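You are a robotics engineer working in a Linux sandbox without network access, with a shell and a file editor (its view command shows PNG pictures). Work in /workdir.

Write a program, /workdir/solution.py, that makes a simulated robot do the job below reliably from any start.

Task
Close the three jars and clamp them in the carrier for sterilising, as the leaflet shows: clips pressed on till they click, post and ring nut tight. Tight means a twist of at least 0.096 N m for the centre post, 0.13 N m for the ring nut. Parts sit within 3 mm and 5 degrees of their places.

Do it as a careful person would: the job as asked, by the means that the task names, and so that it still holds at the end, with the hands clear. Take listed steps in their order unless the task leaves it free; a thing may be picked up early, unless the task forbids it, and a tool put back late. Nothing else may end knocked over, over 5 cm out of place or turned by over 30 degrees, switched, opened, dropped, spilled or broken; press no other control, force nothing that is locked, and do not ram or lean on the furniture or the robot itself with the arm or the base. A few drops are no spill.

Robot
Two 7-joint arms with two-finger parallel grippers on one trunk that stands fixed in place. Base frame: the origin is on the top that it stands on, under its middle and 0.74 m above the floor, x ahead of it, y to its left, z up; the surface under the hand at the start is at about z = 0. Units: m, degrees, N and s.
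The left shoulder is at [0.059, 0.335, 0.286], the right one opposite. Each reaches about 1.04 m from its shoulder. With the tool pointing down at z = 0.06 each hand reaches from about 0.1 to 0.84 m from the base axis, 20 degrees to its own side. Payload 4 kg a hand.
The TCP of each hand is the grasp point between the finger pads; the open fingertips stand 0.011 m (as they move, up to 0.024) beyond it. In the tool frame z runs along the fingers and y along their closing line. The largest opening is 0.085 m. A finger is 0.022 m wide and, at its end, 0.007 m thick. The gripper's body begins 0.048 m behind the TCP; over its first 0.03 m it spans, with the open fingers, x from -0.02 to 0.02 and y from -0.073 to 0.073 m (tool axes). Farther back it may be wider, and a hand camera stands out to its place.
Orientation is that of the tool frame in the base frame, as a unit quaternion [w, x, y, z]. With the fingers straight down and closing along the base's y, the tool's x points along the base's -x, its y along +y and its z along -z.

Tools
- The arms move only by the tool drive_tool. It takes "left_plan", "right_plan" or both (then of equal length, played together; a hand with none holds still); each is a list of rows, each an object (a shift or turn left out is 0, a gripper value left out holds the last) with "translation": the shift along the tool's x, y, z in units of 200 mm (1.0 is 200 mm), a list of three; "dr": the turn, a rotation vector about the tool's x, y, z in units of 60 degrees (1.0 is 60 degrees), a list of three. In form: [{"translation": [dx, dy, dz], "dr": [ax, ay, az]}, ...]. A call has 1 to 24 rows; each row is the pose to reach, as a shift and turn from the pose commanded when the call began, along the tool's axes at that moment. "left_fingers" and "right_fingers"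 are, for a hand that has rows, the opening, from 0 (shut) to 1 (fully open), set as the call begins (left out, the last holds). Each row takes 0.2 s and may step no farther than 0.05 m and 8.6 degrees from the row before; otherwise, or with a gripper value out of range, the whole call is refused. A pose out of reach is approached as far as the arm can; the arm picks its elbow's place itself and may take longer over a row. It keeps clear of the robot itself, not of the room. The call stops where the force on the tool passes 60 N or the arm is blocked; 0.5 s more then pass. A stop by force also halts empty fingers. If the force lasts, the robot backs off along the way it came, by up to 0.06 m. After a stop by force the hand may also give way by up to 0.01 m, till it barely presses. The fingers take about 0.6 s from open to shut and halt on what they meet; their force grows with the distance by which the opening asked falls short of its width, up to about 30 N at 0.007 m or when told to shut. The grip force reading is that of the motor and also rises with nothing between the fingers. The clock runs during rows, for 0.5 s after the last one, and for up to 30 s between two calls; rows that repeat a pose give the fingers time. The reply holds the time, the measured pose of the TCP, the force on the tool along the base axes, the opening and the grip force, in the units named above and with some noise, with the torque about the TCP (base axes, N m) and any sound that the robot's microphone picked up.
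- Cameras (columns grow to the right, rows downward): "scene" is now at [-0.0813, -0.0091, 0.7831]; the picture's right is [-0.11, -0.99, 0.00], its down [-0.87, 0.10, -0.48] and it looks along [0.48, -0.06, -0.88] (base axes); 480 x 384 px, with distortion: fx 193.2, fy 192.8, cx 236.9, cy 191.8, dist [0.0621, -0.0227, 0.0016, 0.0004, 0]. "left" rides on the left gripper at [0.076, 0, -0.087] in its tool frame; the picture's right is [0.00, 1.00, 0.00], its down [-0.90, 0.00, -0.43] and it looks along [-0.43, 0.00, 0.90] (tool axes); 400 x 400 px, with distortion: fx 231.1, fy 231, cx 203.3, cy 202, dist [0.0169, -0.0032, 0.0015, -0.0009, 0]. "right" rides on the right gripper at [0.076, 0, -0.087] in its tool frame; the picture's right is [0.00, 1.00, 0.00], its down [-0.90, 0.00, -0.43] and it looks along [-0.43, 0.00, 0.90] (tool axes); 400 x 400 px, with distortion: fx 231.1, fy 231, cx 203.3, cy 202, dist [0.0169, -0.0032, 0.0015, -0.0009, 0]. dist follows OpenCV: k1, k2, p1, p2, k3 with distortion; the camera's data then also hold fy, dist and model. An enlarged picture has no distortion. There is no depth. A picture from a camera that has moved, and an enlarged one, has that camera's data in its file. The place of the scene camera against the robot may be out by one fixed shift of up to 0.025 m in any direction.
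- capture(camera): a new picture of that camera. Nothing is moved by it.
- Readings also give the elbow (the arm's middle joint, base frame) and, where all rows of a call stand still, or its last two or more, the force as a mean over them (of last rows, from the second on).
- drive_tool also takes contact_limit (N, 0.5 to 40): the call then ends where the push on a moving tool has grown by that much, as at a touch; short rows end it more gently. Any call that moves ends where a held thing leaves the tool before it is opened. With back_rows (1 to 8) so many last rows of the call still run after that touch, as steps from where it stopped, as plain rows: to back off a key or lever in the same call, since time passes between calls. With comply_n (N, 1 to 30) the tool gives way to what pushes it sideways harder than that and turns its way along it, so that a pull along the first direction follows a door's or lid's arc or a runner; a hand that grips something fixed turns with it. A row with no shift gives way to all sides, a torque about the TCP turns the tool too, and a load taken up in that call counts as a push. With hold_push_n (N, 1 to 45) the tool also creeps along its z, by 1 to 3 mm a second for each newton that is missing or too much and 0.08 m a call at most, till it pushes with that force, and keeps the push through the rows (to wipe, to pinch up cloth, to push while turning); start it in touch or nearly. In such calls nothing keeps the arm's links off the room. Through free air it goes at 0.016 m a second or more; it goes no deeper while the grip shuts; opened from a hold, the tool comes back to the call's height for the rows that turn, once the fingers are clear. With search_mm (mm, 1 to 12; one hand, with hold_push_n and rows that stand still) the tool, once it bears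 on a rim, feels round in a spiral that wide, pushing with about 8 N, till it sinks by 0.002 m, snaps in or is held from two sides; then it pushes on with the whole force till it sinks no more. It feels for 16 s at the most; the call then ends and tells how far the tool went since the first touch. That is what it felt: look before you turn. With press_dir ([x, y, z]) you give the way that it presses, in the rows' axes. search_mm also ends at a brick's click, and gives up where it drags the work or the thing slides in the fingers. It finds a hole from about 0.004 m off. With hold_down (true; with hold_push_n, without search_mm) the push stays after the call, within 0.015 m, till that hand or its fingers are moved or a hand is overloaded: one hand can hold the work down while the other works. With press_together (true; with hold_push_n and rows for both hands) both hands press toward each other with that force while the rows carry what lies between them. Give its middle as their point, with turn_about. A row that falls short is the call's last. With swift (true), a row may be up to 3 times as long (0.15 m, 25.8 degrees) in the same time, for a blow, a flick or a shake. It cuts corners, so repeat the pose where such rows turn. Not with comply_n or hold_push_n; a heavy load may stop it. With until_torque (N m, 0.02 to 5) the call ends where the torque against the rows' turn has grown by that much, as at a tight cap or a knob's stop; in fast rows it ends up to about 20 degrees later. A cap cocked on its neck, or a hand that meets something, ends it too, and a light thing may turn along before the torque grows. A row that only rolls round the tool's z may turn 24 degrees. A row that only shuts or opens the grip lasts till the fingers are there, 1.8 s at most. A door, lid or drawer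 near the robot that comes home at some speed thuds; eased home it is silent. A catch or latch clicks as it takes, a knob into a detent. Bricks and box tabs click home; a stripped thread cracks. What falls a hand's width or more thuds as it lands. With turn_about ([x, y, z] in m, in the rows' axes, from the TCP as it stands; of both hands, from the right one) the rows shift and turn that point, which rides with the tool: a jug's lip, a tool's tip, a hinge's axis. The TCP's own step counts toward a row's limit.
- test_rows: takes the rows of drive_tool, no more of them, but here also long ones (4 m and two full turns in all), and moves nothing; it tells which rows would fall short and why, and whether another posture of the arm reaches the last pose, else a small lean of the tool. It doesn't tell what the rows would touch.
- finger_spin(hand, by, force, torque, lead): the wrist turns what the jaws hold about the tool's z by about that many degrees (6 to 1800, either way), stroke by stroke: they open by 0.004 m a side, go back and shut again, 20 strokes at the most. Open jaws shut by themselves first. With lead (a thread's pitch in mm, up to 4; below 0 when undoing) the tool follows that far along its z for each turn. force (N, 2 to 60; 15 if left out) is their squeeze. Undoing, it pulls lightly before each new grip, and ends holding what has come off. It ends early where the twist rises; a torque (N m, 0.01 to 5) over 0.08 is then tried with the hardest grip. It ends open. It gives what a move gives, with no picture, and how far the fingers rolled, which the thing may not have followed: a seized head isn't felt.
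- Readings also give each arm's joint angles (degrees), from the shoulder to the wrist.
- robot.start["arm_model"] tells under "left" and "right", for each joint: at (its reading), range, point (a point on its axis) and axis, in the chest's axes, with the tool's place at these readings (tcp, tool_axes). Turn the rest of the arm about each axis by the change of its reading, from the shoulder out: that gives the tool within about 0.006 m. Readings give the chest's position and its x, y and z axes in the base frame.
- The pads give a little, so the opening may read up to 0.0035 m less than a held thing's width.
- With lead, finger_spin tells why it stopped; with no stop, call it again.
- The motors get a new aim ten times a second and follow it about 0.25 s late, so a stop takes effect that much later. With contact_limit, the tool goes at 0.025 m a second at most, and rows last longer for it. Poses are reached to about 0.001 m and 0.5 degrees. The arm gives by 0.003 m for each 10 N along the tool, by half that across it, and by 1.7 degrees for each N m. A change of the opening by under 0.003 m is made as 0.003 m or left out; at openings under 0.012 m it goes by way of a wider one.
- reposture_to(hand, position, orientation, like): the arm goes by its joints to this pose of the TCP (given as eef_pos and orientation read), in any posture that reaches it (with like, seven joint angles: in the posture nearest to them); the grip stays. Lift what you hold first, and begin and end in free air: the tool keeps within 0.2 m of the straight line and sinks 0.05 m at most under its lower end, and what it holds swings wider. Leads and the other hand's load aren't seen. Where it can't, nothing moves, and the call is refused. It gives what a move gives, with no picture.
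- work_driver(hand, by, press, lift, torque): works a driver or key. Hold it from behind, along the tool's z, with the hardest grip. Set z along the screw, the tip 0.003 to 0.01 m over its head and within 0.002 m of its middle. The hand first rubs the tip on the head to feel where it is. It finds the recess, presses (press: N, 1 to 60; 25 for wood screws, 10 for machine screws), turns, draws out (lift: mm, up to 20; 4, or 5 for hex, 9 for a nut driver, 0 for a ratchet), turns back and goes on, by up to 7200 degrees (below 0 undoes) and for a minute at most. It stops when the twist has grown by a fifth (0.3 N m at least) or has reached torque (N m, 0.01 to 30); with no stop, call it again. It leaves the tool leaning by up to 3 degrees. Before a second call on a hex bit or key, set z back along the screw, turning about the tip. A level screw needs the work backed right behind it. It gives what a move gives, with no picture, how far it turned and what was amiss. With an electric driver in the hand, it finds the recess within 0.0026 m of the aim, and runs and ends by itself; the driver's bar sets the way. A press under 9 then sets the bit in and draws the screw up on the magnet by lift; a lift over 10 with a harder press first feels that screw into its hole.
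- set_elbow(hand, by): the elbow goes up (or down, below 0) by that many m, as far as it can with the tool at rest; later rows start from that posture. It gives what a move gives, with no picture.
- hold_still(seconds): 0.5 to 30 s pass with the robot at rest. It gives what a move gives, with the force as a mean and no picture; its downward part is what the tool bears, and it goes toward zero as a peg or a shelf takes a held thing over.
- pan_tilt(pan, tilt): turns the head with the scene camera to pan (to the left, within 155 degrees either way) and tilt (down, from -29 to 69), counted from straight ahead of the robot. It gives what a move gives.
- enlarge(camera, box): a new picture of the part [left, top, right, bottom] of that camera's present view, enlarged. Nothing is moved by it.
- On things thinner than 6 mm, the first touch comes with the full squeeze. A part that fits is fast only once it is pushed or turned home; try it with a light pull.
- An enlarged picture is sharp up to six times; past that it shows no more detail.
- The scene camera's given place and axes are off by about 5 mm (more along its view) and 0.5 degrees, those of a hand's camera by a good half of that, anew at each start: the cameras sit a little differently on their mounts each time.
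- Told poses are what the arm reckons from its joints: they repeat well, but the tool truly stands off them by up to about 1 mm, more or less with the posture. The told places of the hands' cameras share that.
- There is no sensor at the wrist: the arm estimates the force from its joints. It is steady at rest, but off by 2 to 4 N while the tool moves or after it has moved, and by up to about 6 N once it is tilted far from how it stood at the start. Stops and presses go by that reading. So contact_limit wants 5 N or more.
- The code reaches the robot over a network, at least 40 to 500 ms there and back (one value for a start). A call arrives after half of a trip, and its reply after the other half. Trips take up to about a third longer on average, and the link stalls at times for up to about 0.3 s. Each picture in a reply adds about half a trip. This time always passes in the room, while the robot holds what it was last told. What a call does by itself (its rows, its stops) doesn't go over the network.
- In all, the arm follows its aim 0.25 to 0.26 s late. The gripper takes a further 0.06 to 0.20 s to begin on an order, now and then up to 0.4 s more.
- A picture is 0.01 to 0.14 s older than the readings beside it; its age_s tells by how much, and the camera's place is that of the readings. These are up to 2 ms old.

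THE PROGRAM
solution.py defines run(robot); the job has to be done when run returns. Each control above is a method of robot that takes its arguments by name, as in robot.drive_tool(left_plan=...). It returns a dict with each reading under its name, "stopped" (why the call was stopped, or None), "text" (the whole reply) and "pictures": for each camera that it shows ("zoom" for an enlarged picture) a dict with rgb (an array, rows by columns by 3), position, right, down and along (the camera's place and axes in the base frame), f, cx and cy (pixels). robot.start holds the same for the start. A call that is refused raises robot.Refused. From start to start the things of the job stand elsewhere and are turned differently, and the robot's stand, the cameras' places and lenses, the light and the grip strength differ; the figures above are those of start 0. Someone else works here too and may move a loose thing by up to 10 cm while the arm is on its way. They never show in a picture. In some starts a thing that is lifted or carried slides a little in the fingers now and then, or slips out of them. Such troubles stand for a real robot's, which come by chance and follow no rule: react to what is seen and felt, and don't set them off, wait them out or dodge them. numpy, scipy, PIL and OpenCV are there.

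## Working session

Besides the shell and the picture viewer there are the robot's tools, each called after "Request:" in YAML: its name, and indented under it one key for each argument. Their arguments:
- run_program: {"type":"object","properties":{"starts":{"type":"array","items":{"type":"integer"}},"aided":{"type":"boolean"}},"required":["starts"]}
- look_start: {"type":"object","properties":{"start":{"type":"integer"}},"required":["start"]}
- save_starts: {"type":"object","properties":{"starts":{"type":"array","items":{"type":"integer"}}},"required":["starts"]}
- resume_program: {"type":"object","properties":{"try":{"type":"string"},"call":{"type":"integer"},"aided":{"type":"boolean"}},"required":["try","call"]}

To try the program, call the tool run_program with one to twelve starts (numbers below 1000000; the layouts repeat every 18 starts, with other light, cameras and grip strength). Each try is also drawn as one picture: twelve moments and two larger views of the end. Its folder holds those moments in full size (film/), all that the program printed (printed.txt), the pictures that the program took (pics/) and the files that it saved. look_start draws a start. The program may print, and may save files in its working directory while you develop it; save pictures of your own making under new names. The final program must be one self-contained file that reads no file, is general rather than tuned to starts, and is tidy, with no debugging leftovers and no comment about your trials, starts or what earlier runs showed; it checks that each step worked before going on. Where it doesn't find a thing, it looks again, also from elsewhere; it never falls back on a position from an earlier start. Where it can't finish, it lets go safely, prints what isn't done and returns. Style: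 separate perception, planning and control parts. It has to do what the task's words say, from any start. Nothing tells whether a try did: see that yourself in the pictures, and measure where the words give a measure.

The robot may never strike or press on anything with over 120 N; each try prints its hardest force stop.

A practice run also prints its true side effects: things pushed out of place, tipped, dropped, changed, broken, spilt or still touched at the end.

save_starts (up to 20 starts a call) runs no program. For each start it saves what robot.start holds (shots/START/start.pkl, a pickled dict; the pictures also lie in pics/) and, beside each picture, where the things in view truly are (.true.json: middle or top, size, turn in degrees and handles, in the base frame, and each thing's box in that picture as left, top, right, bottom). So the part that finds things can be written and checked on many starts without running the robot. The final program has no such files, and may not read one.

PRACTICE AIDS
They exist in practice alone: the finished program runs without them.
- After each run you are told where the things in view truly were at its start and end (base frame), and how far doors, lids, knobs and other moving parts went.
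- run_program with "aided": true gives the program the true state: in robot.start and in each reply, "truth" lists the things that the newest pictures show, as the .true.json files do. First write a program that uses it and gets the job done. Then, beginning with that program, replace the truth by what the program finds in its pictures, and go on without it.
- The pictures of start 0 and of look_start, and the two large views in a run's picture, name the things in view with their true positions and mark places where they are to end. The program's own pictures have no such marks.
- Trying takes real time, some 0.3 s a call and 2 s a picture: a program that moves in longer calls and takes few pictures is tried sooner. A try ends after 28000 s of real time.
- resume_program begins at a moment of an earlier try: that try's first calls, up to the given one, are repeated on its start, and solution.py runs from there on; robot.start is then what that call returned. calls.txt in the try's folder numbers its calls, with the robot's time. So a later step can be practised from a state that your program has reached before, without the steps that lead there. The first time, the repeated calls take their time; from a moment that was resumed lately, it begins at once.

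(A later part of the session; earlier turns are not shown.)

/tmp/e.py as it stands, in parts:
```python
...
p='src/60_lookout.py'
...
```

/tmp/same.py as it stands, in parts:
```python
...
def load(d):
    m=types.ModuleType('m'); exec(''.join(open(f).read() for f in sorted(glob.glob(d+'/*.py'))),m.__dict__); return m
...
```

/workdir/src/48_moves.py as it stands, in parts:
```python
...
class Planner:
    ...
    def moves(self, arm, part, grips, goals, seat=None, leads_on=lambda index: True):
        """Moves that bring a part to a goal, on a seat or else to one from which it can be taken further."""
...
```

```bash
cd /workdir; grep -hE "calibrate|fit carrier" runs/030_start22/log.txt | cut -c1-190 | head; for r in runs/030_start*; do echo $r $(grep -hE "\] calibrate" $r/log.txt | sed 's/.*calibrate//; s/cpu.*//; s/carrier//' | tr '\n' ';'); done; awk -F'[][|]' '$2<=110' runs/030_start22/log.txt | grep -vE "identify" | cut -c1-150 | head -70
```

```text
[54|126s] calibrate left [-0.2  1.5 -1.7] [-0.18, -0.16, 0.05] carrier (354.4,-54.8,10.0|y60.0 t0.0) cpu 1.9
[99|209s] calibrate right [ 0.7 -0.4  2.2] [-0.24, -0.07, 0.06] carrier (357.6,-55.7,10.0|y60.1 t0.0) cpu 2.4
[377|791s]   fit carrier 0.56/594 c0.66 (359.0,-55.2,10.7|y60.0 t0.0) d [1.5 0.5 0.7] 0.1 TRUE(355,-55,25|y-90 t0 z10-39)
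[441|1042s]   fit carrier 0.59/480 c0.70 (355.1,-54.7,11.7|y59.7 t0.0) d [-3.9  0.5  1.7] 0.3 TRUE(355,-55,25|y-90 t0 z10-39)
[466|1082s]   fit carrier 0.59/481 c0.64 (354.5,-54.7,10.4|y59.6 t0.0) d [-0.6 -0.   0.4] 0.1 TRUE(355,-55,25|y-90 t0 z10-39)
[492|1124s]   fit carrier 0.51/374 c0.54 (354.1,-55.0,10.9|y60.3 t0.0) d [-0.4 -0.3  0.9] 0.7 TRUE(355,-55,25|y-90 t0 z10-39)
runs/030_start100 right [-0.2 -1.3 1.7] [-0.31, -0.06, -0.05] (404.7,-55.0,10.0|y59.9 t0.0) ; left [-1. 0.2 5.3] [-0.12, 0.03, 0.01] (404.9,-55.1,10.0|y59.8 t0.0) ;
runs/030_start101 right [ 0. 0.5 -3.9] [-0.19, -0.14, 0.02] (405.2,-54.6,10.0|y59.6 t0.0) ; left [ 0.3 -2.2 -5.4] [0.06, 0.1, 0.11] (404.8,-55.2,10.0|y60.1 t0.0) ;
runs/030_start102 right [ 0.6 -1.4 5. ] [-0.22, -0.18, 0.05] (405.4,-55.4,10.0|y60.0 t0.0) ; left [-0.5 -0.2 -5.1] [-0.12, -0.24, 0.04] (404.6,-55.8,10.0|y60.1 t0.0) ;
runs/030_start103 right [-0.1 0.3 0.2] [-0.22, -0.09, -0.04] (404.7,-55.0,10.0|y59.8 t0.0) ; left [1. 0.5 2.6] [-0.01, -0.02, 0.16] (405.2,-54.8,10.0|y59.9 t0.0) ;
runs/030_start104 right [-0. -1.1 -1.1] [0.26, 0.09, 0.16] (404.6,-55.4,10.0|y59.9 t0.0) ; left [0.2 0.1 4.3] [-0.07, 0.0, 0.1] (404.4,-55.3,10.0|y60.1 t0.0) ;
runs/030_start105 right [ 0.7 -0.8 -3.7] [-0.18, -0.03, 0.01] (355.0,-54.9,10.0|y59.8 t0.0) ; left [ 2.1 0.5 -4.2] [0.06, 0.06, 0.1] (355.0,-55.1,10.0|y59.8 t0.0) ;
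runs/030_start107 left [-0.1 0.4 -0.6] [-0.11, -0.3, 0.02] (404.3,-54.4,10.0|y60.1 t0.0) ; right [ 0.5 0.8 -1.8] [-0.09, -0.35, -0.11] (405.3,-54.9,10.0|y59.9 t0.0) ;
runs/030_start22 left [-0.2 1.5 -1.7] [-0.18, -0.16, 0.05] (354.4,-54.8,10.0|y60.0 t0.0) ; right [ 0.7 -0.4 2.2] [-0.24, -0.07, 0.06] (357.6,-55.7,10.0|y60.1 t0.0) ;
runs/030_start61 right [ 0.5 0.5 -2.4] [-0.07, 0.03, 0.03] (354.6,-55.0,10.0|y59.8 t0.0) ; left [-0.1 -2. 3.6] [0.04, 0.1, 0.1] (354.9,-54.6,10.0|y60.0 t0.0) ;
runs/030_start70 right [-0.2 -2.9 0.9] [-0.08, 0.03, 0.31] (404.9,-54.4,10.0|y59.9 t0.0) ; left [ 0.7 -0.9 1. ] [-0.48, 0.08, -0.01] (404.6,-55.7,10.0|y59.7 t0.0) ;
runs/030_start98 left [ 0.8 2. -2.6] [-0.14, 0.16, 0.06] (404.7,-54.6,10.0|y59.9 t0.0) ; right [2. 1.5 3.3] [-0.27, 0.12, 0.07] (404.6,-55.6,10.0|y60.6 t0.0) ;
runs/030_start99 right [-0.5 -0.3 -0.6] [-0.26, 0.03, 0.16] (405.1,-54.5,10.0|y59.9 t0.0) ; left [ 1.3 -1.6 -4.6] [-0.2, 0.04, 0.05] (405.4,-55.5,10.0|y60.0 t0.0) ;
[3|5s]     . drive l 7  [438.6 -62.3 237.2] F [-0.5, 0.4, 1.1] Mz 0.07 o 0.0851 g 0.1 
[5|6s] view left cpu 0.4
[6|9s]     . drive l 5  [437.  -38.7 242.3] F [1.2, -0.8, 1.2] Mz -0.07 o 0.0851 g 0.0 
[7|11s]     . drive l 5  [434.5 -16.1 245.2] F [-0.3, -0.9, 0.0] Mz 0.01 o 0.0851 g 0.0 
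[8|13s]     . drive l 5  [432.1   6.8 248.5] F [0.8, 0.1, 0.9] Mz -0.04 o 0.0851 g 0.0 
[9|15s]     . drive l 5  [429.8  28.9 251.9] F [1.6, 0.3, 1.1] Mz 0.06 o 0.0851 g 0.2 
[10|17s]     . drive l 5  [428.3  51.6 255. ] F [1.8, -1.1, 0.5] Mz 0.08 o 0.0851 g 0.1 
[11|19s]     . drive l 5  [425.9  74.3 259.2] F [2.4, 0.3, 1.9] Mz 0.19 o 0.0851 g 0.1 
[12|21s]     . drive l 5  [423.5  97.2 262.4] F [1.7, -0.9, -0.2] Mz 0.0 o 0.0851 g 0.0 
[13|23s]     . drive l 5  [421.3 119.5 265.3] F [1.2, -1.6, -1.7] Mz -0.15 o 0.0851 g 0.1 
[14|25s]     . drive l 5  [419.4 142.5 268.8] F [-0.2, -1.1, -1.5] Mz 0.01 o 0.0851 g 0.1 
[16|27s] view left cpu 1.0
[16|27s] find_carrier (353.6,-53.5,10.0|y60.1 t0.0) cpu 1.9
[17|34s]     . drive l 24  [397.2 334.9 321.4] F [1.3, -1.8, -0.8] Mz 0.03 o 0.0851 g 0.0 
[18|36s]     . drive l 7  [393.2 366.9 329.7] F [1.5, -2.0, 0.1] Mz -0.08 o 0.0851 g 0.1 
[19|39s]     . repos r 0  [ 149.  -854.3  322. ] F [1.9, 1.8, 2.1] Mz -0.35 o 0.0851 g 0.1 
[20|42s]     . repos r 0  [-347.5 -918.   393.4] F [0.2, 0.9, 2.6] Mz 0.02 o 0.0851 g 0.1 
[21|44s]     . repos r 0  [-496.1 -877.   292.5] F [0.2, 0.2, 2.7] Mz -0.14 o 0.0851 g 0.0 
[22|47s]     . repos r 0  [-659.1 -752.2  253.8] F [0.2, 1.0, 0.7] Mz 0.25 o 0.0851 g 0.1 
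[23|49s]     . repos r 0  [-793.5 -565.7  306.7] F [-1.1, 0.4, 1.0] Mz 0.16 o 0.0851 g 0.1 
[24|52s]     . repos r 0  [-853.9 -364.5  456.4] F [1.0, -1.2, 1.0] Mz -0.02 o 0.0851 g 0.1 
[25|54s]     . repos r 0  [-693.1 -302.9  778. ] F [-0.1, 1.1, 0.6] Mz 0.63 o 0.0851 g 0.1 
[26|56s]     . repos r 0  [-429.7 -215.2  990.8] F [-0.2, -0.4, 1.4] Mz 0.29 o 0.0851 g 0.0 
[27|59s]     . repos r 0  [-434.8 -210.2 1000.3] F [-1.4, 0.3, 0.4] Mz 0.65 o 0.0851 g 0.1 
[28|62s]     . repos r 0  [-478.2 -210.4  979.8] F [-0.1, -0.8, 1.7] Mz 0.48 o 0.0851 g 0.0 
[29|64s]     . repos r 0  [-549.4 -247.2  934.9] F [-0.6, 1.1, 0.8] Mz 0.56 o 0.0851 g 0.1 
[30|67s]     . repos r 0  [-617.  -338.5  879. ] F [0.0, -1.5, 0.7] Mz 0.31 o 0.0851 g 0.0 
[31|69s]     . repos r 0  [-775.1 -456.4  657.5] F [0.6, -0.6, 0.7] Mz 0.27 o 0.0851 g 0.0 
[32|72s]     . repos r 0  [-834.  -599.4  372.4] F [-0.4, 0.7, 2.1] Mz 0.53 o 0.0851 g 0.0 
[33|75s]     . repos r 0  [-688.8 -633.3  620. ] F [-1.1, -0.5, 1.4] Mz 0.41 o 0.0851 g 0.1 
[34|77s]     . repos r 0  [-521.1 -505.2  802.3] F [-1.6, 0.1, -0.1] Mz 0.23 o 0.0851 g 0.0 
[35|80s]     . repos r 0  [-386.3 -289.5  834. ] F [-1.9, 1.2, -1.4] Mz 0.05 o 0.0851 g 0.0 
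[36|83s]     . repos r 0  [ -35.6 -289.3  860.7] F [-0.2, 2.5, 0.6] Mz -0.5 o 0.0851 g 0.2 
[37|86s]     . repos r 0  [ 211.1 -288.1  688.6] F [-0.2, 0.9, 1.0] Mz -0.15 o 0.0851 g 0.1 
[38|88s]     . repos r 0  [ 262.4 -293.1  446.4] F [0.8, 1.4, 1.9] Mz -0.17 o 0.0851 g 0.0 
[39|93s]     . repos r 0  [ 375.  -312.4  461.9] F [0.9, 1.0, 0.8] Mz -0.22 o 0.0851 g 0.0 
[40|96s]     . repos r 0  [ 484.2 -313.1  440.2] F [2.4, 0.3, 2.1] Mz -0.03 o 0.0851 g 0.0 
[41|97s]     . drive r 1  [ 484.2 -313.2  440.3] F [2.3, 0.3, 2.1] Mz -0.03 o 0.0851 g 0.0 
[42|102s]     . drive l 17  [408.6 -21.7 182.7] F [2.7, 0.2, 0.6] Mz 0.03 o 0.0851 g 0.0 
[44|104s] view left cpu 0.4
[45|107s]     . drive l 7  [460.  131.1 165.8] F [-0.1, -2.6, -2.3] Mz -0.03 o 0.0851 g 0.1 
[47|108s] view left cpu 0.3
[48|115s]     . drive l 22  [397.8 -19.1 218. ] F [0.8, -0.6, -0.5] Mz -0.09 o 0.0851 g 0.0 
[50|116s] view left cpu 0.4
[51|123s]     . drive l 24  [313.5 -54.8 218.4] F [1.0, -0.6, 1.5] Mz 0.09 o 0.0851 g 0.0 
[52|125s]     . drive l 4  [298.3 -61.2 218.9] F [0.2, 0.8, 0.2] Mz -0.09 o 0.0851 g 0.0 
[54|126s] view left cpu 0.5
[54|126s] calibrate left [-0.2  1.5 -1.7] [-0.18, -0.16, 0.05] carrier (354.4,-54.8,10.0|y60.0 t0.0) cpu 1.9
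[55|133s]     . drive l 21  [503.7  98.1 235.2] F [-0.1, -1.2, -0.9] Mz -0.02 o 0.0851 g 0.1 
[57|134s] view left cpu 0.4
[58|138s]     . drive l 5  [313.2 108.1 241.2] F [0.9, -0.9, 0.2] Mz 0.03 o 0.0851 g 0.1 
[60|139s] view left cpu 0.4
[61|144s]     . drive l 12  [191.9  38.6 241.9] F [1.4, 0.5, 0.3] Mz 0.02 o 0.0851 g 0.1 
[63|145s] view left cpu 0.3
[64|148s]     . drive l 4  [180.7 171.  237.4] F [2.1, -1.3, 1.4] Mz 0.08 o 0.0851 g 0.1 
[66|149s] view left cpu 0.3
[67|154s]     . drive l 13  [313.8 295.2 241.1] F [0.7, -2.1, -0.2] Mz 0.07 o 0.0851 g 0.0 
[69|156s] view left cpu 0.5
[70|159s]     . drive l 5  [503.7 284.8 234.6] F [-0.6, -0.7, -0.4] Mz -0.03 o 0.0851 g 0.1 
[72|160s] view left cpu 0.3
[73|164s]     . drive l 9  [392.8 366.4 330.1] F [1.9, -1.6, 0.6] Mz -0.04 o 0.0851 g 0.1 
[74|166s]     . drive r 5  [ 466.3 -259.7  378.4] F [2.5, 0.3, 1.3] Mz 0.12 o 0.0851 g 0.1 
[75|168s]     . drive r 5  [ 448.5 -205.9  317.6] F [2.3, 2.3, -0.2] Mz 0.13 o 0.0851 g 0.1 
[76|170s]     . drive r 5  [ 430.9 -151.4  256.6] F [-0.7, 1.7, 1.9] Mz -0.06 o 0.0851 g 0.1 
[77|172s]     . drive r 5  [413.3 -97.4 195.7] F [1.7, 0.7, 2.6] Mz -0.03 o 0.0851 g 0.1 
[78|173s]     . drive r 1  [409.6 -86.8 183.7] F [1.0, -0.1, 1.6] Mz 0.03 o 0.0851 g 0.1 
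[80|174s] view right cpu 0.5
[81|179s]     . drive r 13  [294.7  47.4 248.9] F [0.0, 1.4, 1.4] Mz -0.15 o 0.0851 g 0.1 
[83|181s] view right cpu 0.2
[84|184s]     . drive r 5  [316.8  -7.4 247.8] F [1.0, -0.3, 1.7] Mz 0.08 o 0.0851 g 0.0 
```

```bash
cd /workdir; for r in runs/0*_start*; do [ -f $r/log.txt ] && grep -hE "\] calibrate" $r/log.txt | sed 's/.*calibrate//; s/cpu.*//' | sed 's/\[.*carrier//' | tr '\n' ' ' | tr -d '()' | sed 's/,10.0|y/ /g; s/t0.0//g; s/,/ /g' | awk -v r=$r 'NF>=8{dx=$2-$6;dy=$3-$7; if($1=="left"){dx=-dx;dy=-dy}; printf "%s %.1f %.1f\n", substr(r,6), dx, dy}'; done | awk '{d=sqrt($2*$2+$3*$3); n++; if(d>1.2) print $0} END{print n}'; grep -E "posture|joint" runs/030_start22/log.txt | head -3; python3 - <<'E'
import pickle
for run in ('030_start22','030_start105'):
  f=open(f'/workdir/runs/{run}/moves.pkl','rb')
  while True:
    try: n,name,k,b,a=pickle.load(f)
    except EOFError: break
    if ('right_plan' in k) and (n in (78,81,84,87,88,89,90,92,95,97,376,651,677,759,858) or (run.endswith('105') and n in(10,20,30,949,1060))): print(run,n,a['right_joint angles'],a['right_eef_pos'])
E
```

```text
016_start0 405.8 -460.9
017_start0 406.1 -460.8
017_start1 404.4 -460.4
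017_start2 404.1 -458.4
017_start4 354.3 -409.5
017_start6 -404.8 460.6
017_start8 -403.7 460.3
023_start3 -2.0 1.1
023_start8 1.1 1.0
025_start63 -0.4 1.2
025_start66 1.2 0.1
025_start70 0.1 1.4
027_start70 0.0 1.6
030_start22 3.2 -0.9
030_start70 0.3 1.3
56
030_start22 78 [31.3, 25.9, 2.5, 97.9, -9.4, 60.7, 125.7] [0.4096, -0.0868, 0.1837]
030_start22 81 [80.7, 37.0, 12.1, 74.8, 17.8, 91.0, 47.2] [0.2947, 0.0474, 0.2489]
030_start22 84 [66.6, 40.0, 17.0, 69.3, 1.7, 101.6, 34.6] [0.3168, -0.0074, 0.2478]
030_start22 87 [28.6, 22.6, 43.2, 109.1, -43.5, 82.4, 8.1] [0.3852, -0.1849, 0.2403]
030_start22 90 [30.8, 29.6, 32.9, 94.6, -31.2, 92.0, 23.6] [0.3731, -0.1657, 0.2381]
030_start22 92 [47.5, 32.6, 17.4, 84.9, -3.8, 93.0, 57.1] [0.3497, -0.1274, 0.2315]
030_start22 95 [59.0, 13.8, -7.5, 113.2, 29.9, 58.6, 114.2] [0.3143, -0.07, 0.2223]
030_start22 97 [48.8, 5.9, -14.2, 123.1, 26.7, 39.3, 159.8] [0.2994, -0.0474, 0.2187]
030_start22 651 [60.8, 34.8, 25.0, 100.1, -18.8, 49.8, -12.6] [0.3881, -0.0073, 0.1138]
030_start22 677 [52.0, 37.7, 24.8, 101.1, -28.8, 70.0, -12.7] [0.3056, -0.0559, 0.1161]
030_start22 759 [68.4, 34.2, 36.5, 99.5, -24.3, 54.2, -22.4] [0.3881, -0.007, 0.1372]
030_start22 858 [80.9, 25.4, 43.6, 117.1, -23.8, 46.6, -23.7] [0.3019, -0.0552, 0.1365]
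030_start105 20 [54.3, 40.1, -6.7, 68.6, 12.0, 102.9, 24.2] [0.3181, -0.0085, 0.247]
030_start105 30 [43.1, 23.7, -23.2, 101.2, 29.2, 76.8, 83.1] [0.3258, -0.0894, 0.2245]
030_start105 858 [-109.7, -21.3, -147.6, 113.9, -14.7, 48.8, -15.0] [0.2991, -0.0554, 0.1591]
030_start105 949 [61.4, 31.9, 24.7, 99.8, -16.4, 51.6, 150.4] [0.384, -0.0069, 0.1364]
030_start105 1060 [43.6, 21.4, -6.8, 116.3, 3.9, 42.5, 126.8] [0.2989, -0.0561, 0.1368]
```

```bash
cd /workdir; grep -hE "\] calibrate" runs/017_start4/log.txt | cut -c1-150; ls runs/030_start22/p | sort -n | sed -n 1,40p | tr '\n' ' '; cat tools/st.py | head -50; ls tools; awk -F'[][|]' '$2>=84 && $2<=99' runs/030_start22/log.txt | cut -c1-150
```

```text
[15|27s] calibrate right [-0.9 -0.2 -2.6] [-0.01, 0.21, 0.12] carrier (354.3,-54.9,9.7|y60.1 t0.3) cpu 1.3
[37|69s] calibrate left [1.  0.7 0.7] [-0.07, 0.06, -0.0] carrier (354.6,-55.2,9.7|y60.1 t0.2) cpu 1.5
fit1000_clip.pkl fit1005_clip.pkl fit1005_held_clip.pkl fit1008_held_clip.pkl fit1011_held_clip.pkl fit1012_jar.pkl fit1015_jar.pkl fit1019_held_clip.pkl fit1029_held_clip.pkl fit1032_held_clip.pkl fit1048_clip.pkl fit1053_clip.pkl fit1053_held_clip.pkl fit1056_held_clip.pkl fit1059_held_clip.pkl fit1060_jar.pkl fit1063_held_clip.pkl fit1068_held_clip.pkl fit1071_held_clip.pkl fit1087_clip.pkl fit1092_clip.pkl fit1092_held_clip.pkl fit1095_held_clip.pkl fit1098_held_clip.pkl fit1099_jar.pkl fit1102_held_clip.pkl fit1107_held_clip.pkl fit1110_held_clip.pkl fit1126_clip.pkl fit1131_clip.pkl fit1131_held_clip.pkl fit1134_held_clip.pkl fit1137_held_clip.pkl fit1138_jar.pkl fit1141_held_clip.pkl fit1145_held_clip.pkl fit1148_held_clip.pkl fit1165_clip.pkl fit1170_clip.pkl fit1170_held_clip.pkl """A planning scene from a state that a development run saved."""
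from pc2 import *
import glob
KK={k.name:k for k in (BOARD,STICKS,CARRIER,POST,JAR,SEAL,LID,CLIP,HOLDER,NUT)}
def scene(run,n,call=None):
    S=pickle.load(open(f'/workdir/runs/{run}/state{n}.pkl','rb')); m=mock.Mock(int(run.split('start')[1])%18,G); crew=Crew(Link(m),S['board']); sp=crew.space
    for name,pose,*flags in S['parts']:
        p=Part(KK[name],pose); p.held,p.lost,p.fitted=flags; sp.parts.append(p)
    seats=assembly(sp.parts[0])
    for seat,i in zip(seats,S['seats']): seat.part=None if i is None else sp.parts[i]
    if call:
        f=open(f'/workdir/runs/{run}/moves.pkl','rb')
        while True:
            c,name,k,b,a=pickle.load(f)
            if c>=call: break
        for h in m.k: m.q[h]=np.array(a[h+'_joint angles']); m.aim[h]=m.k[h].forward(m.q[h][None])[0][0]
        crew.arms[0].link.call('hold_still',seconds=0.5)
        for arm,s in zip(crew.arms,S['arms']): arm.aim=arm.tool; arm.rest_posture=s['rest']; arm.resting=s['resting']
    else:
        for arm in sorted(crew.arms,key=lambda a:a.side): crew.send_to_rest(arm)
    return crew,sp,Planner(sp),seats
def say(mv): return f'{mv.arm.side} {mv.part.kind.name} {pp(mv.part.pose)} w{mv.grip.width*1e3:.0f}/{gap(mv.grip.pose,mv.grip.approach)[1]:.0f} pitch {pitch(mv.part.pose@mv.grip.approach):.0f}->{pitch(mv.goals[0]@mv.grip.pose):.0f} {"SEAT" if mv.seat else "DOWN"} {[pp(g) for g in mv.goals[:3]]} cost {mv.cost:.0f}'
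boards.pkl
cam.py
data.py
dev6.py
ed.py
elbow.py
entry.py
final.py
fitik.py
gates.py
gates2.py
gripcheck.py
h2.py
hits.py
idents.py
inv.py
jars.py
lg.sh
lint.py
mock.py
mont.py
moved.py
pc2.py
plancheck.py
rank.py
red.py
red2.py
red3.py
red4.py
red5.py
red6.py
rl.py
sh.sh
sightcheck.py
sizes.py
st.py
startcheck.py
sw1.py
sw2.py
sw3.py
sw4.py
t1.py
t2.py
t3.py
t4.py
t5.py
track.py
truths.py
viz.py
[84|184s]     . drive r 5  [316.8  -7.4 247.8] F [1.0, -0.3, 1.7] Mz 0.08 o 0.0851 g 0.0 
[85|186s]     . drive r 5  [337.8 -62.7 244.7] F [0.8, 0.1, 0.5] Mz 0.08 o 0.0851 g 0.0 
[86|188s]     . drive r 5  [ 360.  -118.1  242.6] F [1.7, 1.0, 2.0] Mz 0.38 o 0.0851 g 0.0 
[87|190s]     . drive r 6  [ 385.2 -184.9  240.3] F [1.2, 1.4, 1.3] Mz 0.32 o 0.0851 g 0.0 
[89|191s] view right cpu 0.4
[90|194s]     . drive r 5  [ 373.1 -165.7  238.1] F [2.0, -0.1, 1.6] Mz 0.25 o 0.0851 g 0.0 
[91|196s]     . drive r 5  [ 362.2 -146.3  234.9] F [0.0, -0.5, 1.4] Mz -0.02 o 0.0851 g 0.1 
[92|198s]     . drive r 5  [ 349.7 -127.4  231.5] F [1.0, 0.6, 2.3] Mz 0.15 o 0.0851 g 0.1 
[93|200s]     . drive r 5  [ 337.3 -107.8  228.1] F [2.2, 0.6, 2.5] Mz -0.05 o 0.0851 g 0.1 
[94|202s]     . drive r 5  [325.2 -89.2 224.8] F [0.1, 1.5, 3.2] Mz 0.07 o 0.0851 g 0.0 
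[95|204s]     . drive r 5  [314.3 -70.  222.3] F [0.6, 2.3, 1.5] Mz -0.13 o 0.0851 g 0.1 
[96|206s]     . drive r 5  [302.2 -50.6 219.3] F [0.4, 1.8, 2.7] Mz -0.04 o 0.0851 g 0.0 
[97|208s]     . drive r 2  [299.4 -47.4 218.7] F [0.2, 1.0, 2.0] Mz -0.18 o 0.0851 g 0.0 
[99|209s] view right cpu 0.9
[99|209s] calibrate right [ 0.7 -0.4  2.2] [-0.24, -0.07, 0.06] carrier (357.6,-55.7,10.0|y60.1 t0.0) cpu 2.4
```

```bash
cd /workdir; ls runs/030_start22/p | grep -v fit | sort -n | head -20 | tr '\n' ' '; cat tools/rl.py | head -40; cat tools/pc2.py | head -20
```

```text
2.pkl 5.pkl 16.pkl 44.pkl 47.pkl 50.pkl 54.pkl 57.pkl 60.pkl 63.pkl 66.pkl 69.pkl 72.pkl 80.pkl 83.pkl 89.pkl 99.pkl 104.pkl 109.pkl 112.pkl """Loads pictures, fits and states that a development run saved."""
import sys,pickle,glob,time,json; sys.path.insert(0,'/workdir/tools')
from data import source
G=source('89'); globals().update({k:v for k,v in G.items() if not k.startswith('__')})
from PIL import Image
import viz
np.set_printoptions(precision=1,suppress=True,linewidth=200)
K={k.name:k for k in (BOARD,STICKS,CARRIER,POST,JAR,SEAL,LID,CLIP,HOLDER,NUT)}
def rd(run): return run if run.startswith('/') else '/workdir/runs/'+run
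def pp(pose): return '(%.1f,%.1f,%.1f|y%.1f t%.1f)'%(*(pose[:3,3]*1e3),bearing(pose[:3,0]),angle_between(pose[:3,2],Z))
def pic(run,n,error=None):
    d=pickle.load(open(f'{rd(run)}/p/{n}.pkl','rb')); cam=Camera(d['data']); cam.mount=d['mount']; cam.error=d['error'] if error is None else error[d['side']]
    cam.cast=d.get('cast',cam.cast); hand=[]
    for half,pose in d['hand']:
        b=Box((0,1),(0,1),(0,1)); b.half,b.pose=half,pose; hand.append(b)
    p=Picture(d['data'],cam,d['tool'] if 'tool' in d else frame(d['data']['position'],d['data']['down'],d['data']['along'])@inverse(cam.mount),hand); p.n=n; p.truth=d['truth']; return p
def numbers(run): return sorted(int(f.split('/')[-1][:-4]) for f in glob.glob(rd(run)+'/p/[0-9]*.pkl'))
def errors(run):
    out={}
    for n in numbers(run)[:70]:
        d=pickle.load(open(f'{rd(run)}/p/{n}.pkl','rb')); out[d['side']]=d['error']
    return out
def parts_from(rows):
    out=[]
    for name,pose,*flags in rows:
        p=Part(K[name],pose); p.held,p.lost,p.fitted=flags; out.append(p)
    return out
def states(run): return sorted(glob.glob(rd(run)+'/state*.pkl'),key=lambda f:int(f.split('state')[-1][:-4]))
def sheet(ims,out='/workdir/v/a.png',cols=4,size=400):
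    ims=[(i if isinstance(i,Image.Image) else Image.open(i) if isinstance(i,str) else Image.fromarray((255*(i.rgb/255)**(1/1.3)).astype(np.uint8))).convert('RGB') for i in ims]
    ims=[i.resize((int(size*i.width/i.height),size),Image.LANCZOS) for i in ims]; w=max(i.width for i in ims)
    M=Image.new('RGB',(w*min(cols,len(ims)),size*((len(ims)+cols-1)//cols)))
    for k,i in enumerate(ims): M.paste(i,(k%cols*w,k//cols*size))
    M.save(out)
"""A planning scene in which all seats before a kind are filled."""
import sys; sys.path.insert(0,'/workdir/tools')
from plancheck import *
np.set_printoptions(precision=1,suppress=True,linewidth=200)
def setup(layout,kind,filled=0,src=None):
    board,poses=src or pickle.load(open(f'/workdir/runs/013_start{18+layout}/poses.pkl','rb'))
    m=mock.Mock(layout,G); crew=Crew(Link(m),board); sp=crew.space
    carrier=Part(CARRIER,board@CARRIER_ON_BOARD); carrier.fitted=True
    sp.parts=[carrier]+[Part(K[n],p) for n,p in poses]+[Part(STICKS,p) for n,p in poses if n=='seal']
    for arm in sorted(crew.arms,key=lambda a:a.side): crew.send_to_rest(arm)
    for seat in assembly(carrier):
        if seat.kind is kind:
            if not filled: return crew,sp,Planner(sp),seat
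            filled-=1
        loose=sp.loose(seat.kind)
        if loose and seat.kind is not kind: sp.parts.remove(loose[0])
        seat.part=Part(seat.kind,seat.poses()[0]); seat.part.fitted=True; sp.parts.append(seat.part)
def why(crew,pl,part,grips=None):
    sp=crew.space
    print('part',part.kind.name,pp(inverse(sp.board)@part.pose))
```

Request:
run_program:
  starts: [108,109]

```text
start 108: the program ran to its end; ended at 1 s after 3 calls; force stops 0; side effects: none; picture: runs/031_start108/film.png
truly, at the start (base frame, m): little coulis jar middle [0.247, 0.106, 0.05], turned 169.0 degrees; rubber seal middle [0.269, 0.235, 0.019], turned -90.0 degrees; glass lid middle [0.235, -0.237, 0.018], turned -93.0 degrees; little coulis jar middle [0.371, 0.096, 0.05], turned -8.0 degrees; rubber seal middle [0.365, 0.235, 0.019], turned -90.0 degrees; glass lid middle [0.365, -0.24, 0.018], turned -90.0 degrees; little coulis jar middle [0.47, 0.152, 0.05], turned -179.0 degrees; rubber seal middle [0.461, 0.235, 0.019], turned -90.0 degrees; glass lid middle [0.461, -0.24, 0.018], turned -90.0 degrees; three-armed holder middle [0.278, -0.13, 0.018], turned 90.0 degrees; spring clip middle [0.274, -0.329, 0.017], turned -70.0 degrees; spring clip middle [0.228, -0.355, 0.017], turned 121.0 degrees; spring clip middle [0.453, -0.319, 0.017], turned 83.0 degrees; centre post middle [0.255, 0.015, 0.072], turned -90.0 degrees; jar carrier leaflet middle [0.629, -0.204, 0.133], turned -90.0 degrees; carrier base middle [0.405, -0.055, 0.025], turned -90.0 degrees
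truly, at the end (base frame, m): little coulis jar middle [0.247, 0.106, 0.05], turned 169.0 degrees; rubber seal middle [0.269, 0.235, 0.019], turned -90.0 degrees; glass lid middle [0.235, -0.237, 0.018], turned -93.0 degrees; little coulis jar middle [0.371, 0.096, 0.05], turned -8.0 degrees; rubber seal middle [0.365, 0.235, 0.019], turned -90.0 degrees; glass lid middle [0.365, -0.24, 0.018], turned -90.0 degrees; little coulis jar middle [0.47, 0.152, 0.05], turned -179.0 degrees; rubber seal middle [0.461, 0.235, 0.019], turned -90.0 degrees; glass lid middle [0.461, -0.24, 0.018], turned -90.0 degrees; three-armed holder middle [0.278, -0.13, 0.018], turned 90.0 degrees; spring clip middle [0.274, -0.329, 0.017], turned -70.0 degrees; spring clip middle [0.228, -0.355, 0.017], turned 121.0 degrees; spring clip middle [0.453, -0.319, 0.017], turned 83.0 degrees; centre post middle [0.255, 0.015, 0.072], turned -90.0 degrees; jar carrier leaflet middle [0.629, -0.204, 0.133], turned -90.0 degrees; carrier base middle [0.405, -0.055, 0.025], turned -90.0 degrees
Nothing is done: pan_tilt was refused: no such method.

start 109: the program ran to its end; ended at 1937 s after 965 calls; force stops 0; side effects: none; picture: runs/031_start109/film.png
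truly, at the start (base frame, m): little coulis jar middle [0.225, 0.08, 0.05], turned -62.0 degrees; rubber seal middle [0.269, 0.235, 0.019], turned -90.0 degrees; glass lid middle [0.209, -0.256, 0.016], turned 116.0 degrees; little coulis jar middle [0.365, 0.13, 0.05], turned -90.0 degrees; rubber seal middle [0.365, 0.235, 0.019], turned -90.0 degrees; glass lid middle [0.365, -0.24, 0.018], turned -90.0 degrees; little coulis jar middle [0.488, 0.107, 0.05], turned -172.0 degrees; rubber seal middle [0.461, 0.235, 0.019], turned -90.0 degrees; glass lid middle [0.456, -0.207, 0.018], turned -25.0 degrees; three-armed holder middle [0.278, -0.13, 0.018], turned 90.0 degrees; spring clip middle [0.263, -0.396, 0.017], turned 4.0 degrees; spring clip middle [0.335, -0.307, 0.017], turned 14.0 degrees; spring clip middle [0.429, -0.389, 0.017], turned 165.0 degrees; centre post middle [0.255, 0.015, 0.072], turned -90.0 degrees; ring nut middle [0.27, -0.023, 0.02], turned 151.0 degrees; carrier base middle [0.405, -0.055, 0.025], turned -90.0 degrees
truly, at the end (base frame, m): little coulis jar middle [0.434, -0.104, 0.059], turned -27.0 degrees; rubber seal middle [0.436, -0.107, 0.091], turned 29.0 degrees; glass lid middle [0.433, -0.103, 0.1], turned 42.0 degrees; little coulis jar middle [0.35, -0.055, 0.059], turned -136.0 degrees; rubber seal middle [0.346, -0.055, 0.091], turned -92.0 degrees; glass lid middle [0.349, -0.055, 0.1], turned -63.0 degrees; little coulis jar middle [0.434, -0.006, 0.059], turned 174.0 degrees; rubber seal middle [0.436, -0.003, 0.091], turned 149.0 degrees; glass lid middle [0.433, -0.005, 0.1], turned 45.0 degrees; three-armed holder middle [0.412, -0.043, 0.131], turned 150.0 degrees; spring clip middle [0.434, -0.104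, 0.102], turned -91.0 degrees; spring clip middle [0.35, -0.055, 0.102], turned 90.0 degrees; spring clip middle [0.434, -0.006, 0.102], turned -90.0 degrees; centre post middle [0.405, -0.055, 0.087], turned -83.0 degrees; ring nut middle [0.405, -0.055, 0.166], turned -50.0 degrees; little blue t-shirt middle [0.486, 0.433, 0.035], its own corners (two of the hem, then the upper outer ends) [[0.411, 0.435, 0.002], [0.477, 0.44, 0.001], [0.539, 0.342, 0.001], [0.428, 0.515, 0.001]], the middle of its top edge [0.575, 0.41, 0.002], 21% lying open
The jars are closed and clamped.
```

```bash
cd /workdir; cat runs/031_start108/calls.txt; ls runs/031_start108/pics; grep -l "pan_tilt" runs/*/calls.txt | head; grep -h "pan_tilt" runs/*/calls.txt | head -5; cat runs/031_start108/pics/*zoom*.json | head -40
```

```text
1 0.1 s capture
2 0.3 s enlarge
000_left.json
000_left.png
000_right.json
000_right.png
000_scene.json
000_scene.png
001_scene.json
001_scene.png
002_zoom.json
002_zoom.png
runs/003_start0/calls.txt
runs/005_start0/calls.txt
2 4.8 s pan_tilt
3 5.2 s pan_tilt
5 7.6 s pan_tilt
7 10.0 s pan_tilt
9 12.6 s pan_tilt
{"position": [-1.2973, 3.6739, 1.5788], "right": [-0.7033, -0.7109, 0.0], "down": [-0.2472, 0.2446, -0.9376], "along": [0.6665, -0.6595, -0.3477], "f": 1626.6, "cx": -323.3, "cy": 136.9, "age_s": 0.08}
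```

View /workdir/runs/031_start108/film.png

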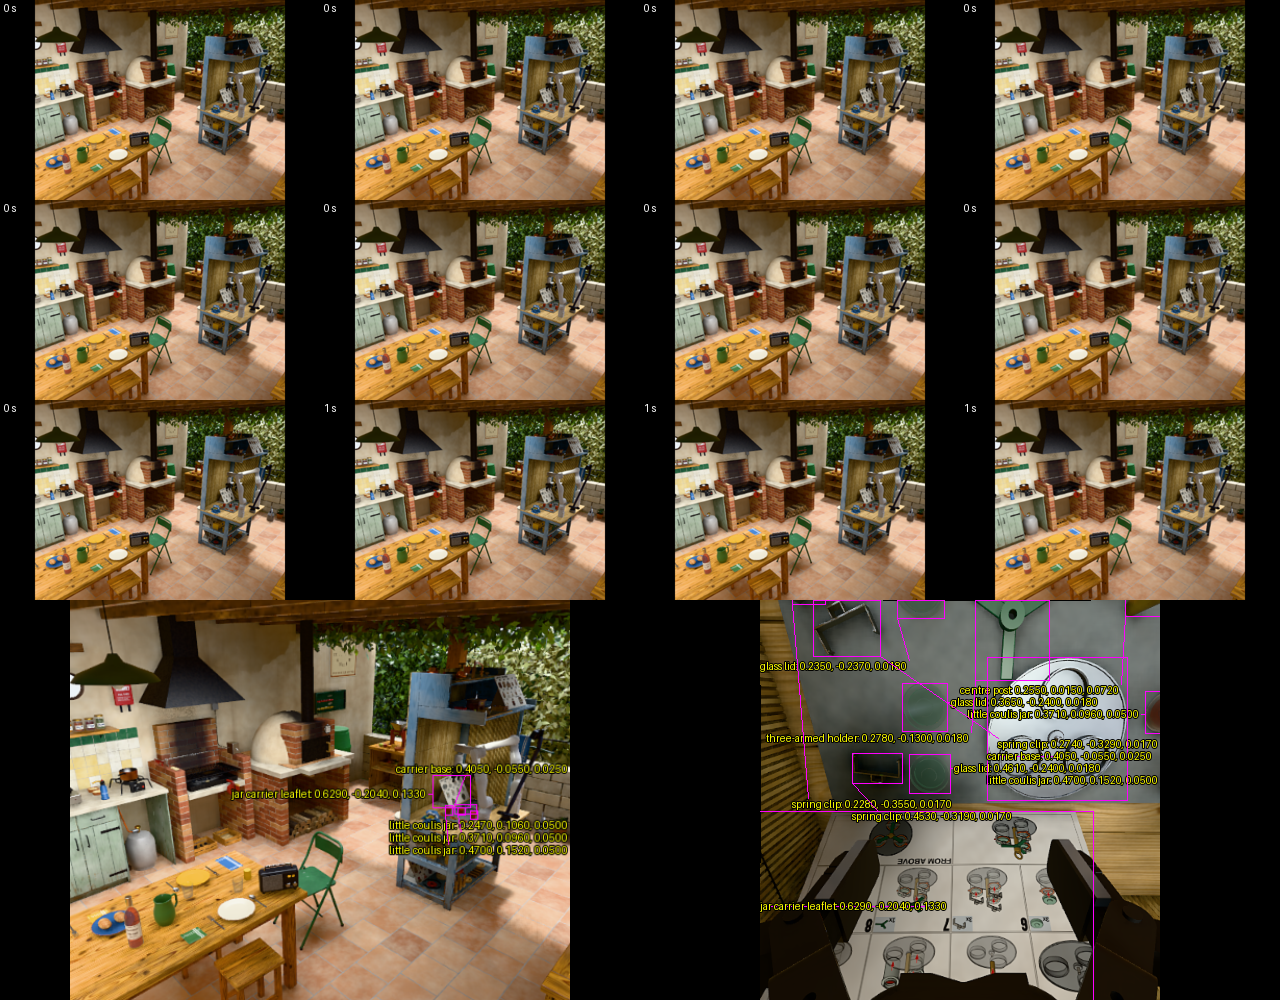

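```bash
cd /workdir; ls shots | tr '\n' ' '; python3 - <<'E'
import json,glob,numpy as np
P={}
for f in glob.glob('/workdir/shots/*/pics/000_scene.json')+glob.glob('/workdir/runs/*/pics/000_scene.json'):
    d=json.load(open(f)); n=f.split('/')[3].split('start')[-1]; P[n]=np.round(d['position'],2).tolist()
print(len(P)); print({n:p for n,p in P.items() if abs(p[0])>0.3 or abs(p[1])>0.3 or abs(p[2]-0.78)>0.15})
E
cat runs/031_start108/pics/000_scene.json; cat runs/031_start109/pics/000_scene.json
```

```text
0 1 10 11 12 13 14 15 16 17 2 22 3 36 37 38 39 4 40 41 42 43 44 45 46 47 48 49 5 50 51 52 53 57 6 7 72 73 74 75 76 77 78 79 8 80 81 82 83 84 85 86 87 88 89 9 93 94 88
{'108': [-1.3, 3.67, 1.58]}
{"position": [-1.2973, 3.6739, 1.5788], "right": [-0.7033, -0.7109, 0.0], "down": [-0.2472, 0.2446, -0.9376], "along": [0.6665, -0.6595, -0.3477], "f": 401.5, "cx": 236.9, "cy": 191.8, "fy": 400.8, "dist": [0.0621, -0.0227, 0.0016, 0.0004, 0], "model": "radial", "age_s": 0.086}{"position": [-0.0832, -0.0164, 0.7825], "right": [-0.2081, -0.9781, 0.0], "down": [-0.8599, 0.183, -0.4765], "along": [0.466, -0.0992, -0.8792], "f": 185.8, "cx": 236.9, "cy": 191.8, "fy": 185.5, "dist": [0.0621, -0.0227, 0.0016, 0.0004, 0], "model": "radial", "age_s": 0.088}
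```

Request:
save_starts:
  starts: [108,126,144,162,180,110,111,112,113,114,115,116,117,118,119,120,121,122,123,124]

```text
shots/108: start.pkl, pics/000_scene.true.json, pics/000_right.true.json, pics/000_left.true.json
shots/126: start.pkl, pics/000_scene.true.json, pics/000_right.true.json, pics/000_left.true.json
shots/144: start.pkl, pics/000_scene.true.json, pics/000_right.true.json, pics/000_left.true.json
shots/162: start.pkl, pics/000_scene.true.json, pics/000_right.true.json, pics/000_left.true.json
shots/180: start.pkl, pics/000_scene.true.json, pics/000_right.true.json, pics/000_left.true.json
shots/110: start.pkl, pics/000_scene.true.json, pics/000_right.true.json, pics/000_left.true.json
shots/111: start.pkl, pics/000_scene.true.json, pics/000_right.true.json, pics/000_left.true.json
shots/112: start.pkl, pics/000_scene.true.json, pics/000_right.true.json, pics/000_left.true.json
shots/113: start.pkl, pics/000_scene.true.json, pics/000_right.true.json, pics/000_left.true.json
shots/114: start.pkl, pics/000_scene.true.json, pics/000_right.true.json, pics/000_left.true.json
shots/115: start.pkl, pics/000_scene.true.json, pics/000_right.true.json, pics/000_left.true.json
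shots/116: start.pkl, pics/000_scene.true.json, pics/000_right.true.json, pics/000_left.true.json
shots/117: start.pkl, pics/000_scene.true.json, pics/000_right.true.json, pics/000_left.true.json
shots/118: start.pkl, pics/000_scene.true.json, pics/000_right.true.json, pics/000_left.true.json
shots/119: start.pkl, pics/000_scene.true.json, pics/000_right.true.json, pics/000_left.true.json
shots/120: start.pkl, pics/000_scene.true.json, pics/000_right.true.json, pics/000_left.true.json
shots/121: start.pkl, pics/000_scene.true.json, pics/000_right.true.json, pics/000_left.true.json
shots/122: start.pkl, pics/000_scene.true.json, pics/000_right.true.json, pics/000_left.true.json
shots/123: start.pkl, pics/000_scene.true.json, pics/000_right.true.json, pics/000_left.true.json
shots/124: start.pkl, pics/000_scene.true.json, pics/000_right.true.json, pics/000_left.true.json
```

```bash
cd /workdir; python3 - <<'E'
import json,glob,numpy as np,pickle
for n in [108,126,144,162,180]+list(range(110,125)):
    d=json.load(open(f'/workdir/shots/{n}/pics/000_scene.json')); s=pickle.load(open(f'/workdir/shots/{n}/start.pkl','rb'))
    print(n,n%18,np.round(d['position'],2).tolist(),d['f'],s.get('head pan, tilt'),np.round(s['left_eef_pos'],2),np.round(s['right_eef_pos'],2))
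a=pickle.load(open('/workdir/shots/108/start.pkl','rb')); b=pickle.load(open('/workdir/shots/0/start.pkl','rb'))
print(set(a)^set(b)); print(a['text'][:1500])
E
```

```text
108 0 [-1.3, 3.67, 1.58] 401.5 None [0.44 0.14 0.35] [ 0.42 -0.19  0.28]
126 0 [-0.09, -0.02, 0.78] 236.9 [-13.8, 63.2] [0.42 0.18 0.3 ] [ 0.42 -0.18  0.28]
144 0 [-0.08, -0.0, 0.78] 209.0 [-3.1, 60.6] [0.43 0.15 0.25] [ 0.51 -0.31  0.26]
162 0 [-0.08, -0.02, 0.78] 232.6 [-13.5, 60.1] [0.44 0.13 0.27] [ 0.41 -0.2   0.27]
180 0 [-0.08, -0.01, 0.78] 208.2 [-5.2, 60.9] [0.42 0.19 0.32] [ 0.42 -0.19  0.29]
110 2 [-0.08, -0.01, 0.78] 186.8 [-5.8, 61.0] [0.44 0.12 0.32] [ 0.42 -0.19  0.29]
111 3 [-0.09, -0.02, 0.78] 238.1 [-17.2, 66.4] [0.54 0.04 0.33] [ 0.39 -0.24  0.35]
112 4 [-0.08, -0.01, 0.78] 201.7 [-6.2, 60.8] [0.43 0.16 0.34] [ 0.54 -0.31  0.25]
113 5 [-0.09, -0.02, 0.78] 194.6 [-15.8, 63.9] [0.43 0.16 0.3 ] [ 0.4  -0.23  0.32]
114 6 [-0.09, -0.02, 0.78] 216.1 [-13.4, 63.6] [0.45 0.11 0.26] [ 0.41 -0.2   0.31]
115 7 [-0.09, -0.03, 0.78] 218.4 [-20.0, 64.5] [0.36 0.12 0.36] [ 0.41 -0.22  0.36]
116 8 [-0.1, -0.02, 0.77] 215.0 [-19.0, 67.6] [0.43 0.15 0.33] [ 0.53 -0.33  0.27]
117 9 [-0.08, -0.01, 0.78] 215.0 [-5.5, 63.2] [0.44 0.13 0.34] [ 0.42 -0.19  0.33]
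118 10 [-0.08, -0.0, 0.78] 210.8 [-1.2, 60.5] [0.43 0.15 0.26] [ 0.4  -0.22  0.36]
119 11 [-0.08, -0.0, 0.79] 233.1 [-2.3, 57.6] [0.43 0.17 0.28] [ 0.39 -0.24  0.35]
120 12 [-0.08, -0.02, 0.79] 209.5 [-14.4, 58.7] [0.43 0.17 0.3 ] [ 0.41 -0.22  0.32]
121 13 [-0.09, -0.01, 0.78] 201.8 [-11.2, 65.9] [0.37 0.09 0.35] [ 0.41 -0.2   0.34]
122 14 [-0.08, -0.02, 0.78] 201.2 [-12.8, 61.6] [0.36 0.09 0.35] [ 0.41 -0.21  0.31]
123 15 [-0.08, -0.03, 0.79] 199.3 [-19.3, 59.1] [0.42 0.19 0.29] [ 0.4  -0.24  0.35]
124 16 [-0.09, -0.02, 0.78] 186.3 [-15.1, 65.9] [0.45 0.11 0.32] [ 0.29 -0.58  0.34]
{'head pan, tilt'}
time_s: 0.0
left_eef_pos: [0.4382, 0.1391, 0.3505]
left_orientation: [0.0, 0.0, 1.0, -0.001]
left_wrist_force: [0.0, 0.0, 0.0]
left_moment: [0.0, 0.0, 0.0]
left_opening: 0.0851
left_gripper_force: 0.1
left_joint angles: [5.0, 17.9, -30.6, 79.7, 9.0, 84.8, 144.8]
left_elbow: [0.186, 0.3248, 0.687]
right_eef_pos: [0.4197, -0.188, 0.2789]
right_orientation: [0.0, 0.0, 1.0, 0.0]
right_wrist_force: [0.0, 0.0, 0.0]
right_moment: [0.0, 0.0, 0.0]
right_opening: 0.0851
right_gripper_force: 0.1
right_joint angles: [-4.2, 15.4, -32.7, 96.7, 8.8, 70.5, 149.4]
right_elbow: [0.1679, -0.3439, 0.6921]
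chest position: [0.0001, 0.0001, 0.2858]
chest axes: [[1.0, 0.0, 0.0], [0.0, 1.0, 0.0], [0.0, 0.0, 1.0]]
```

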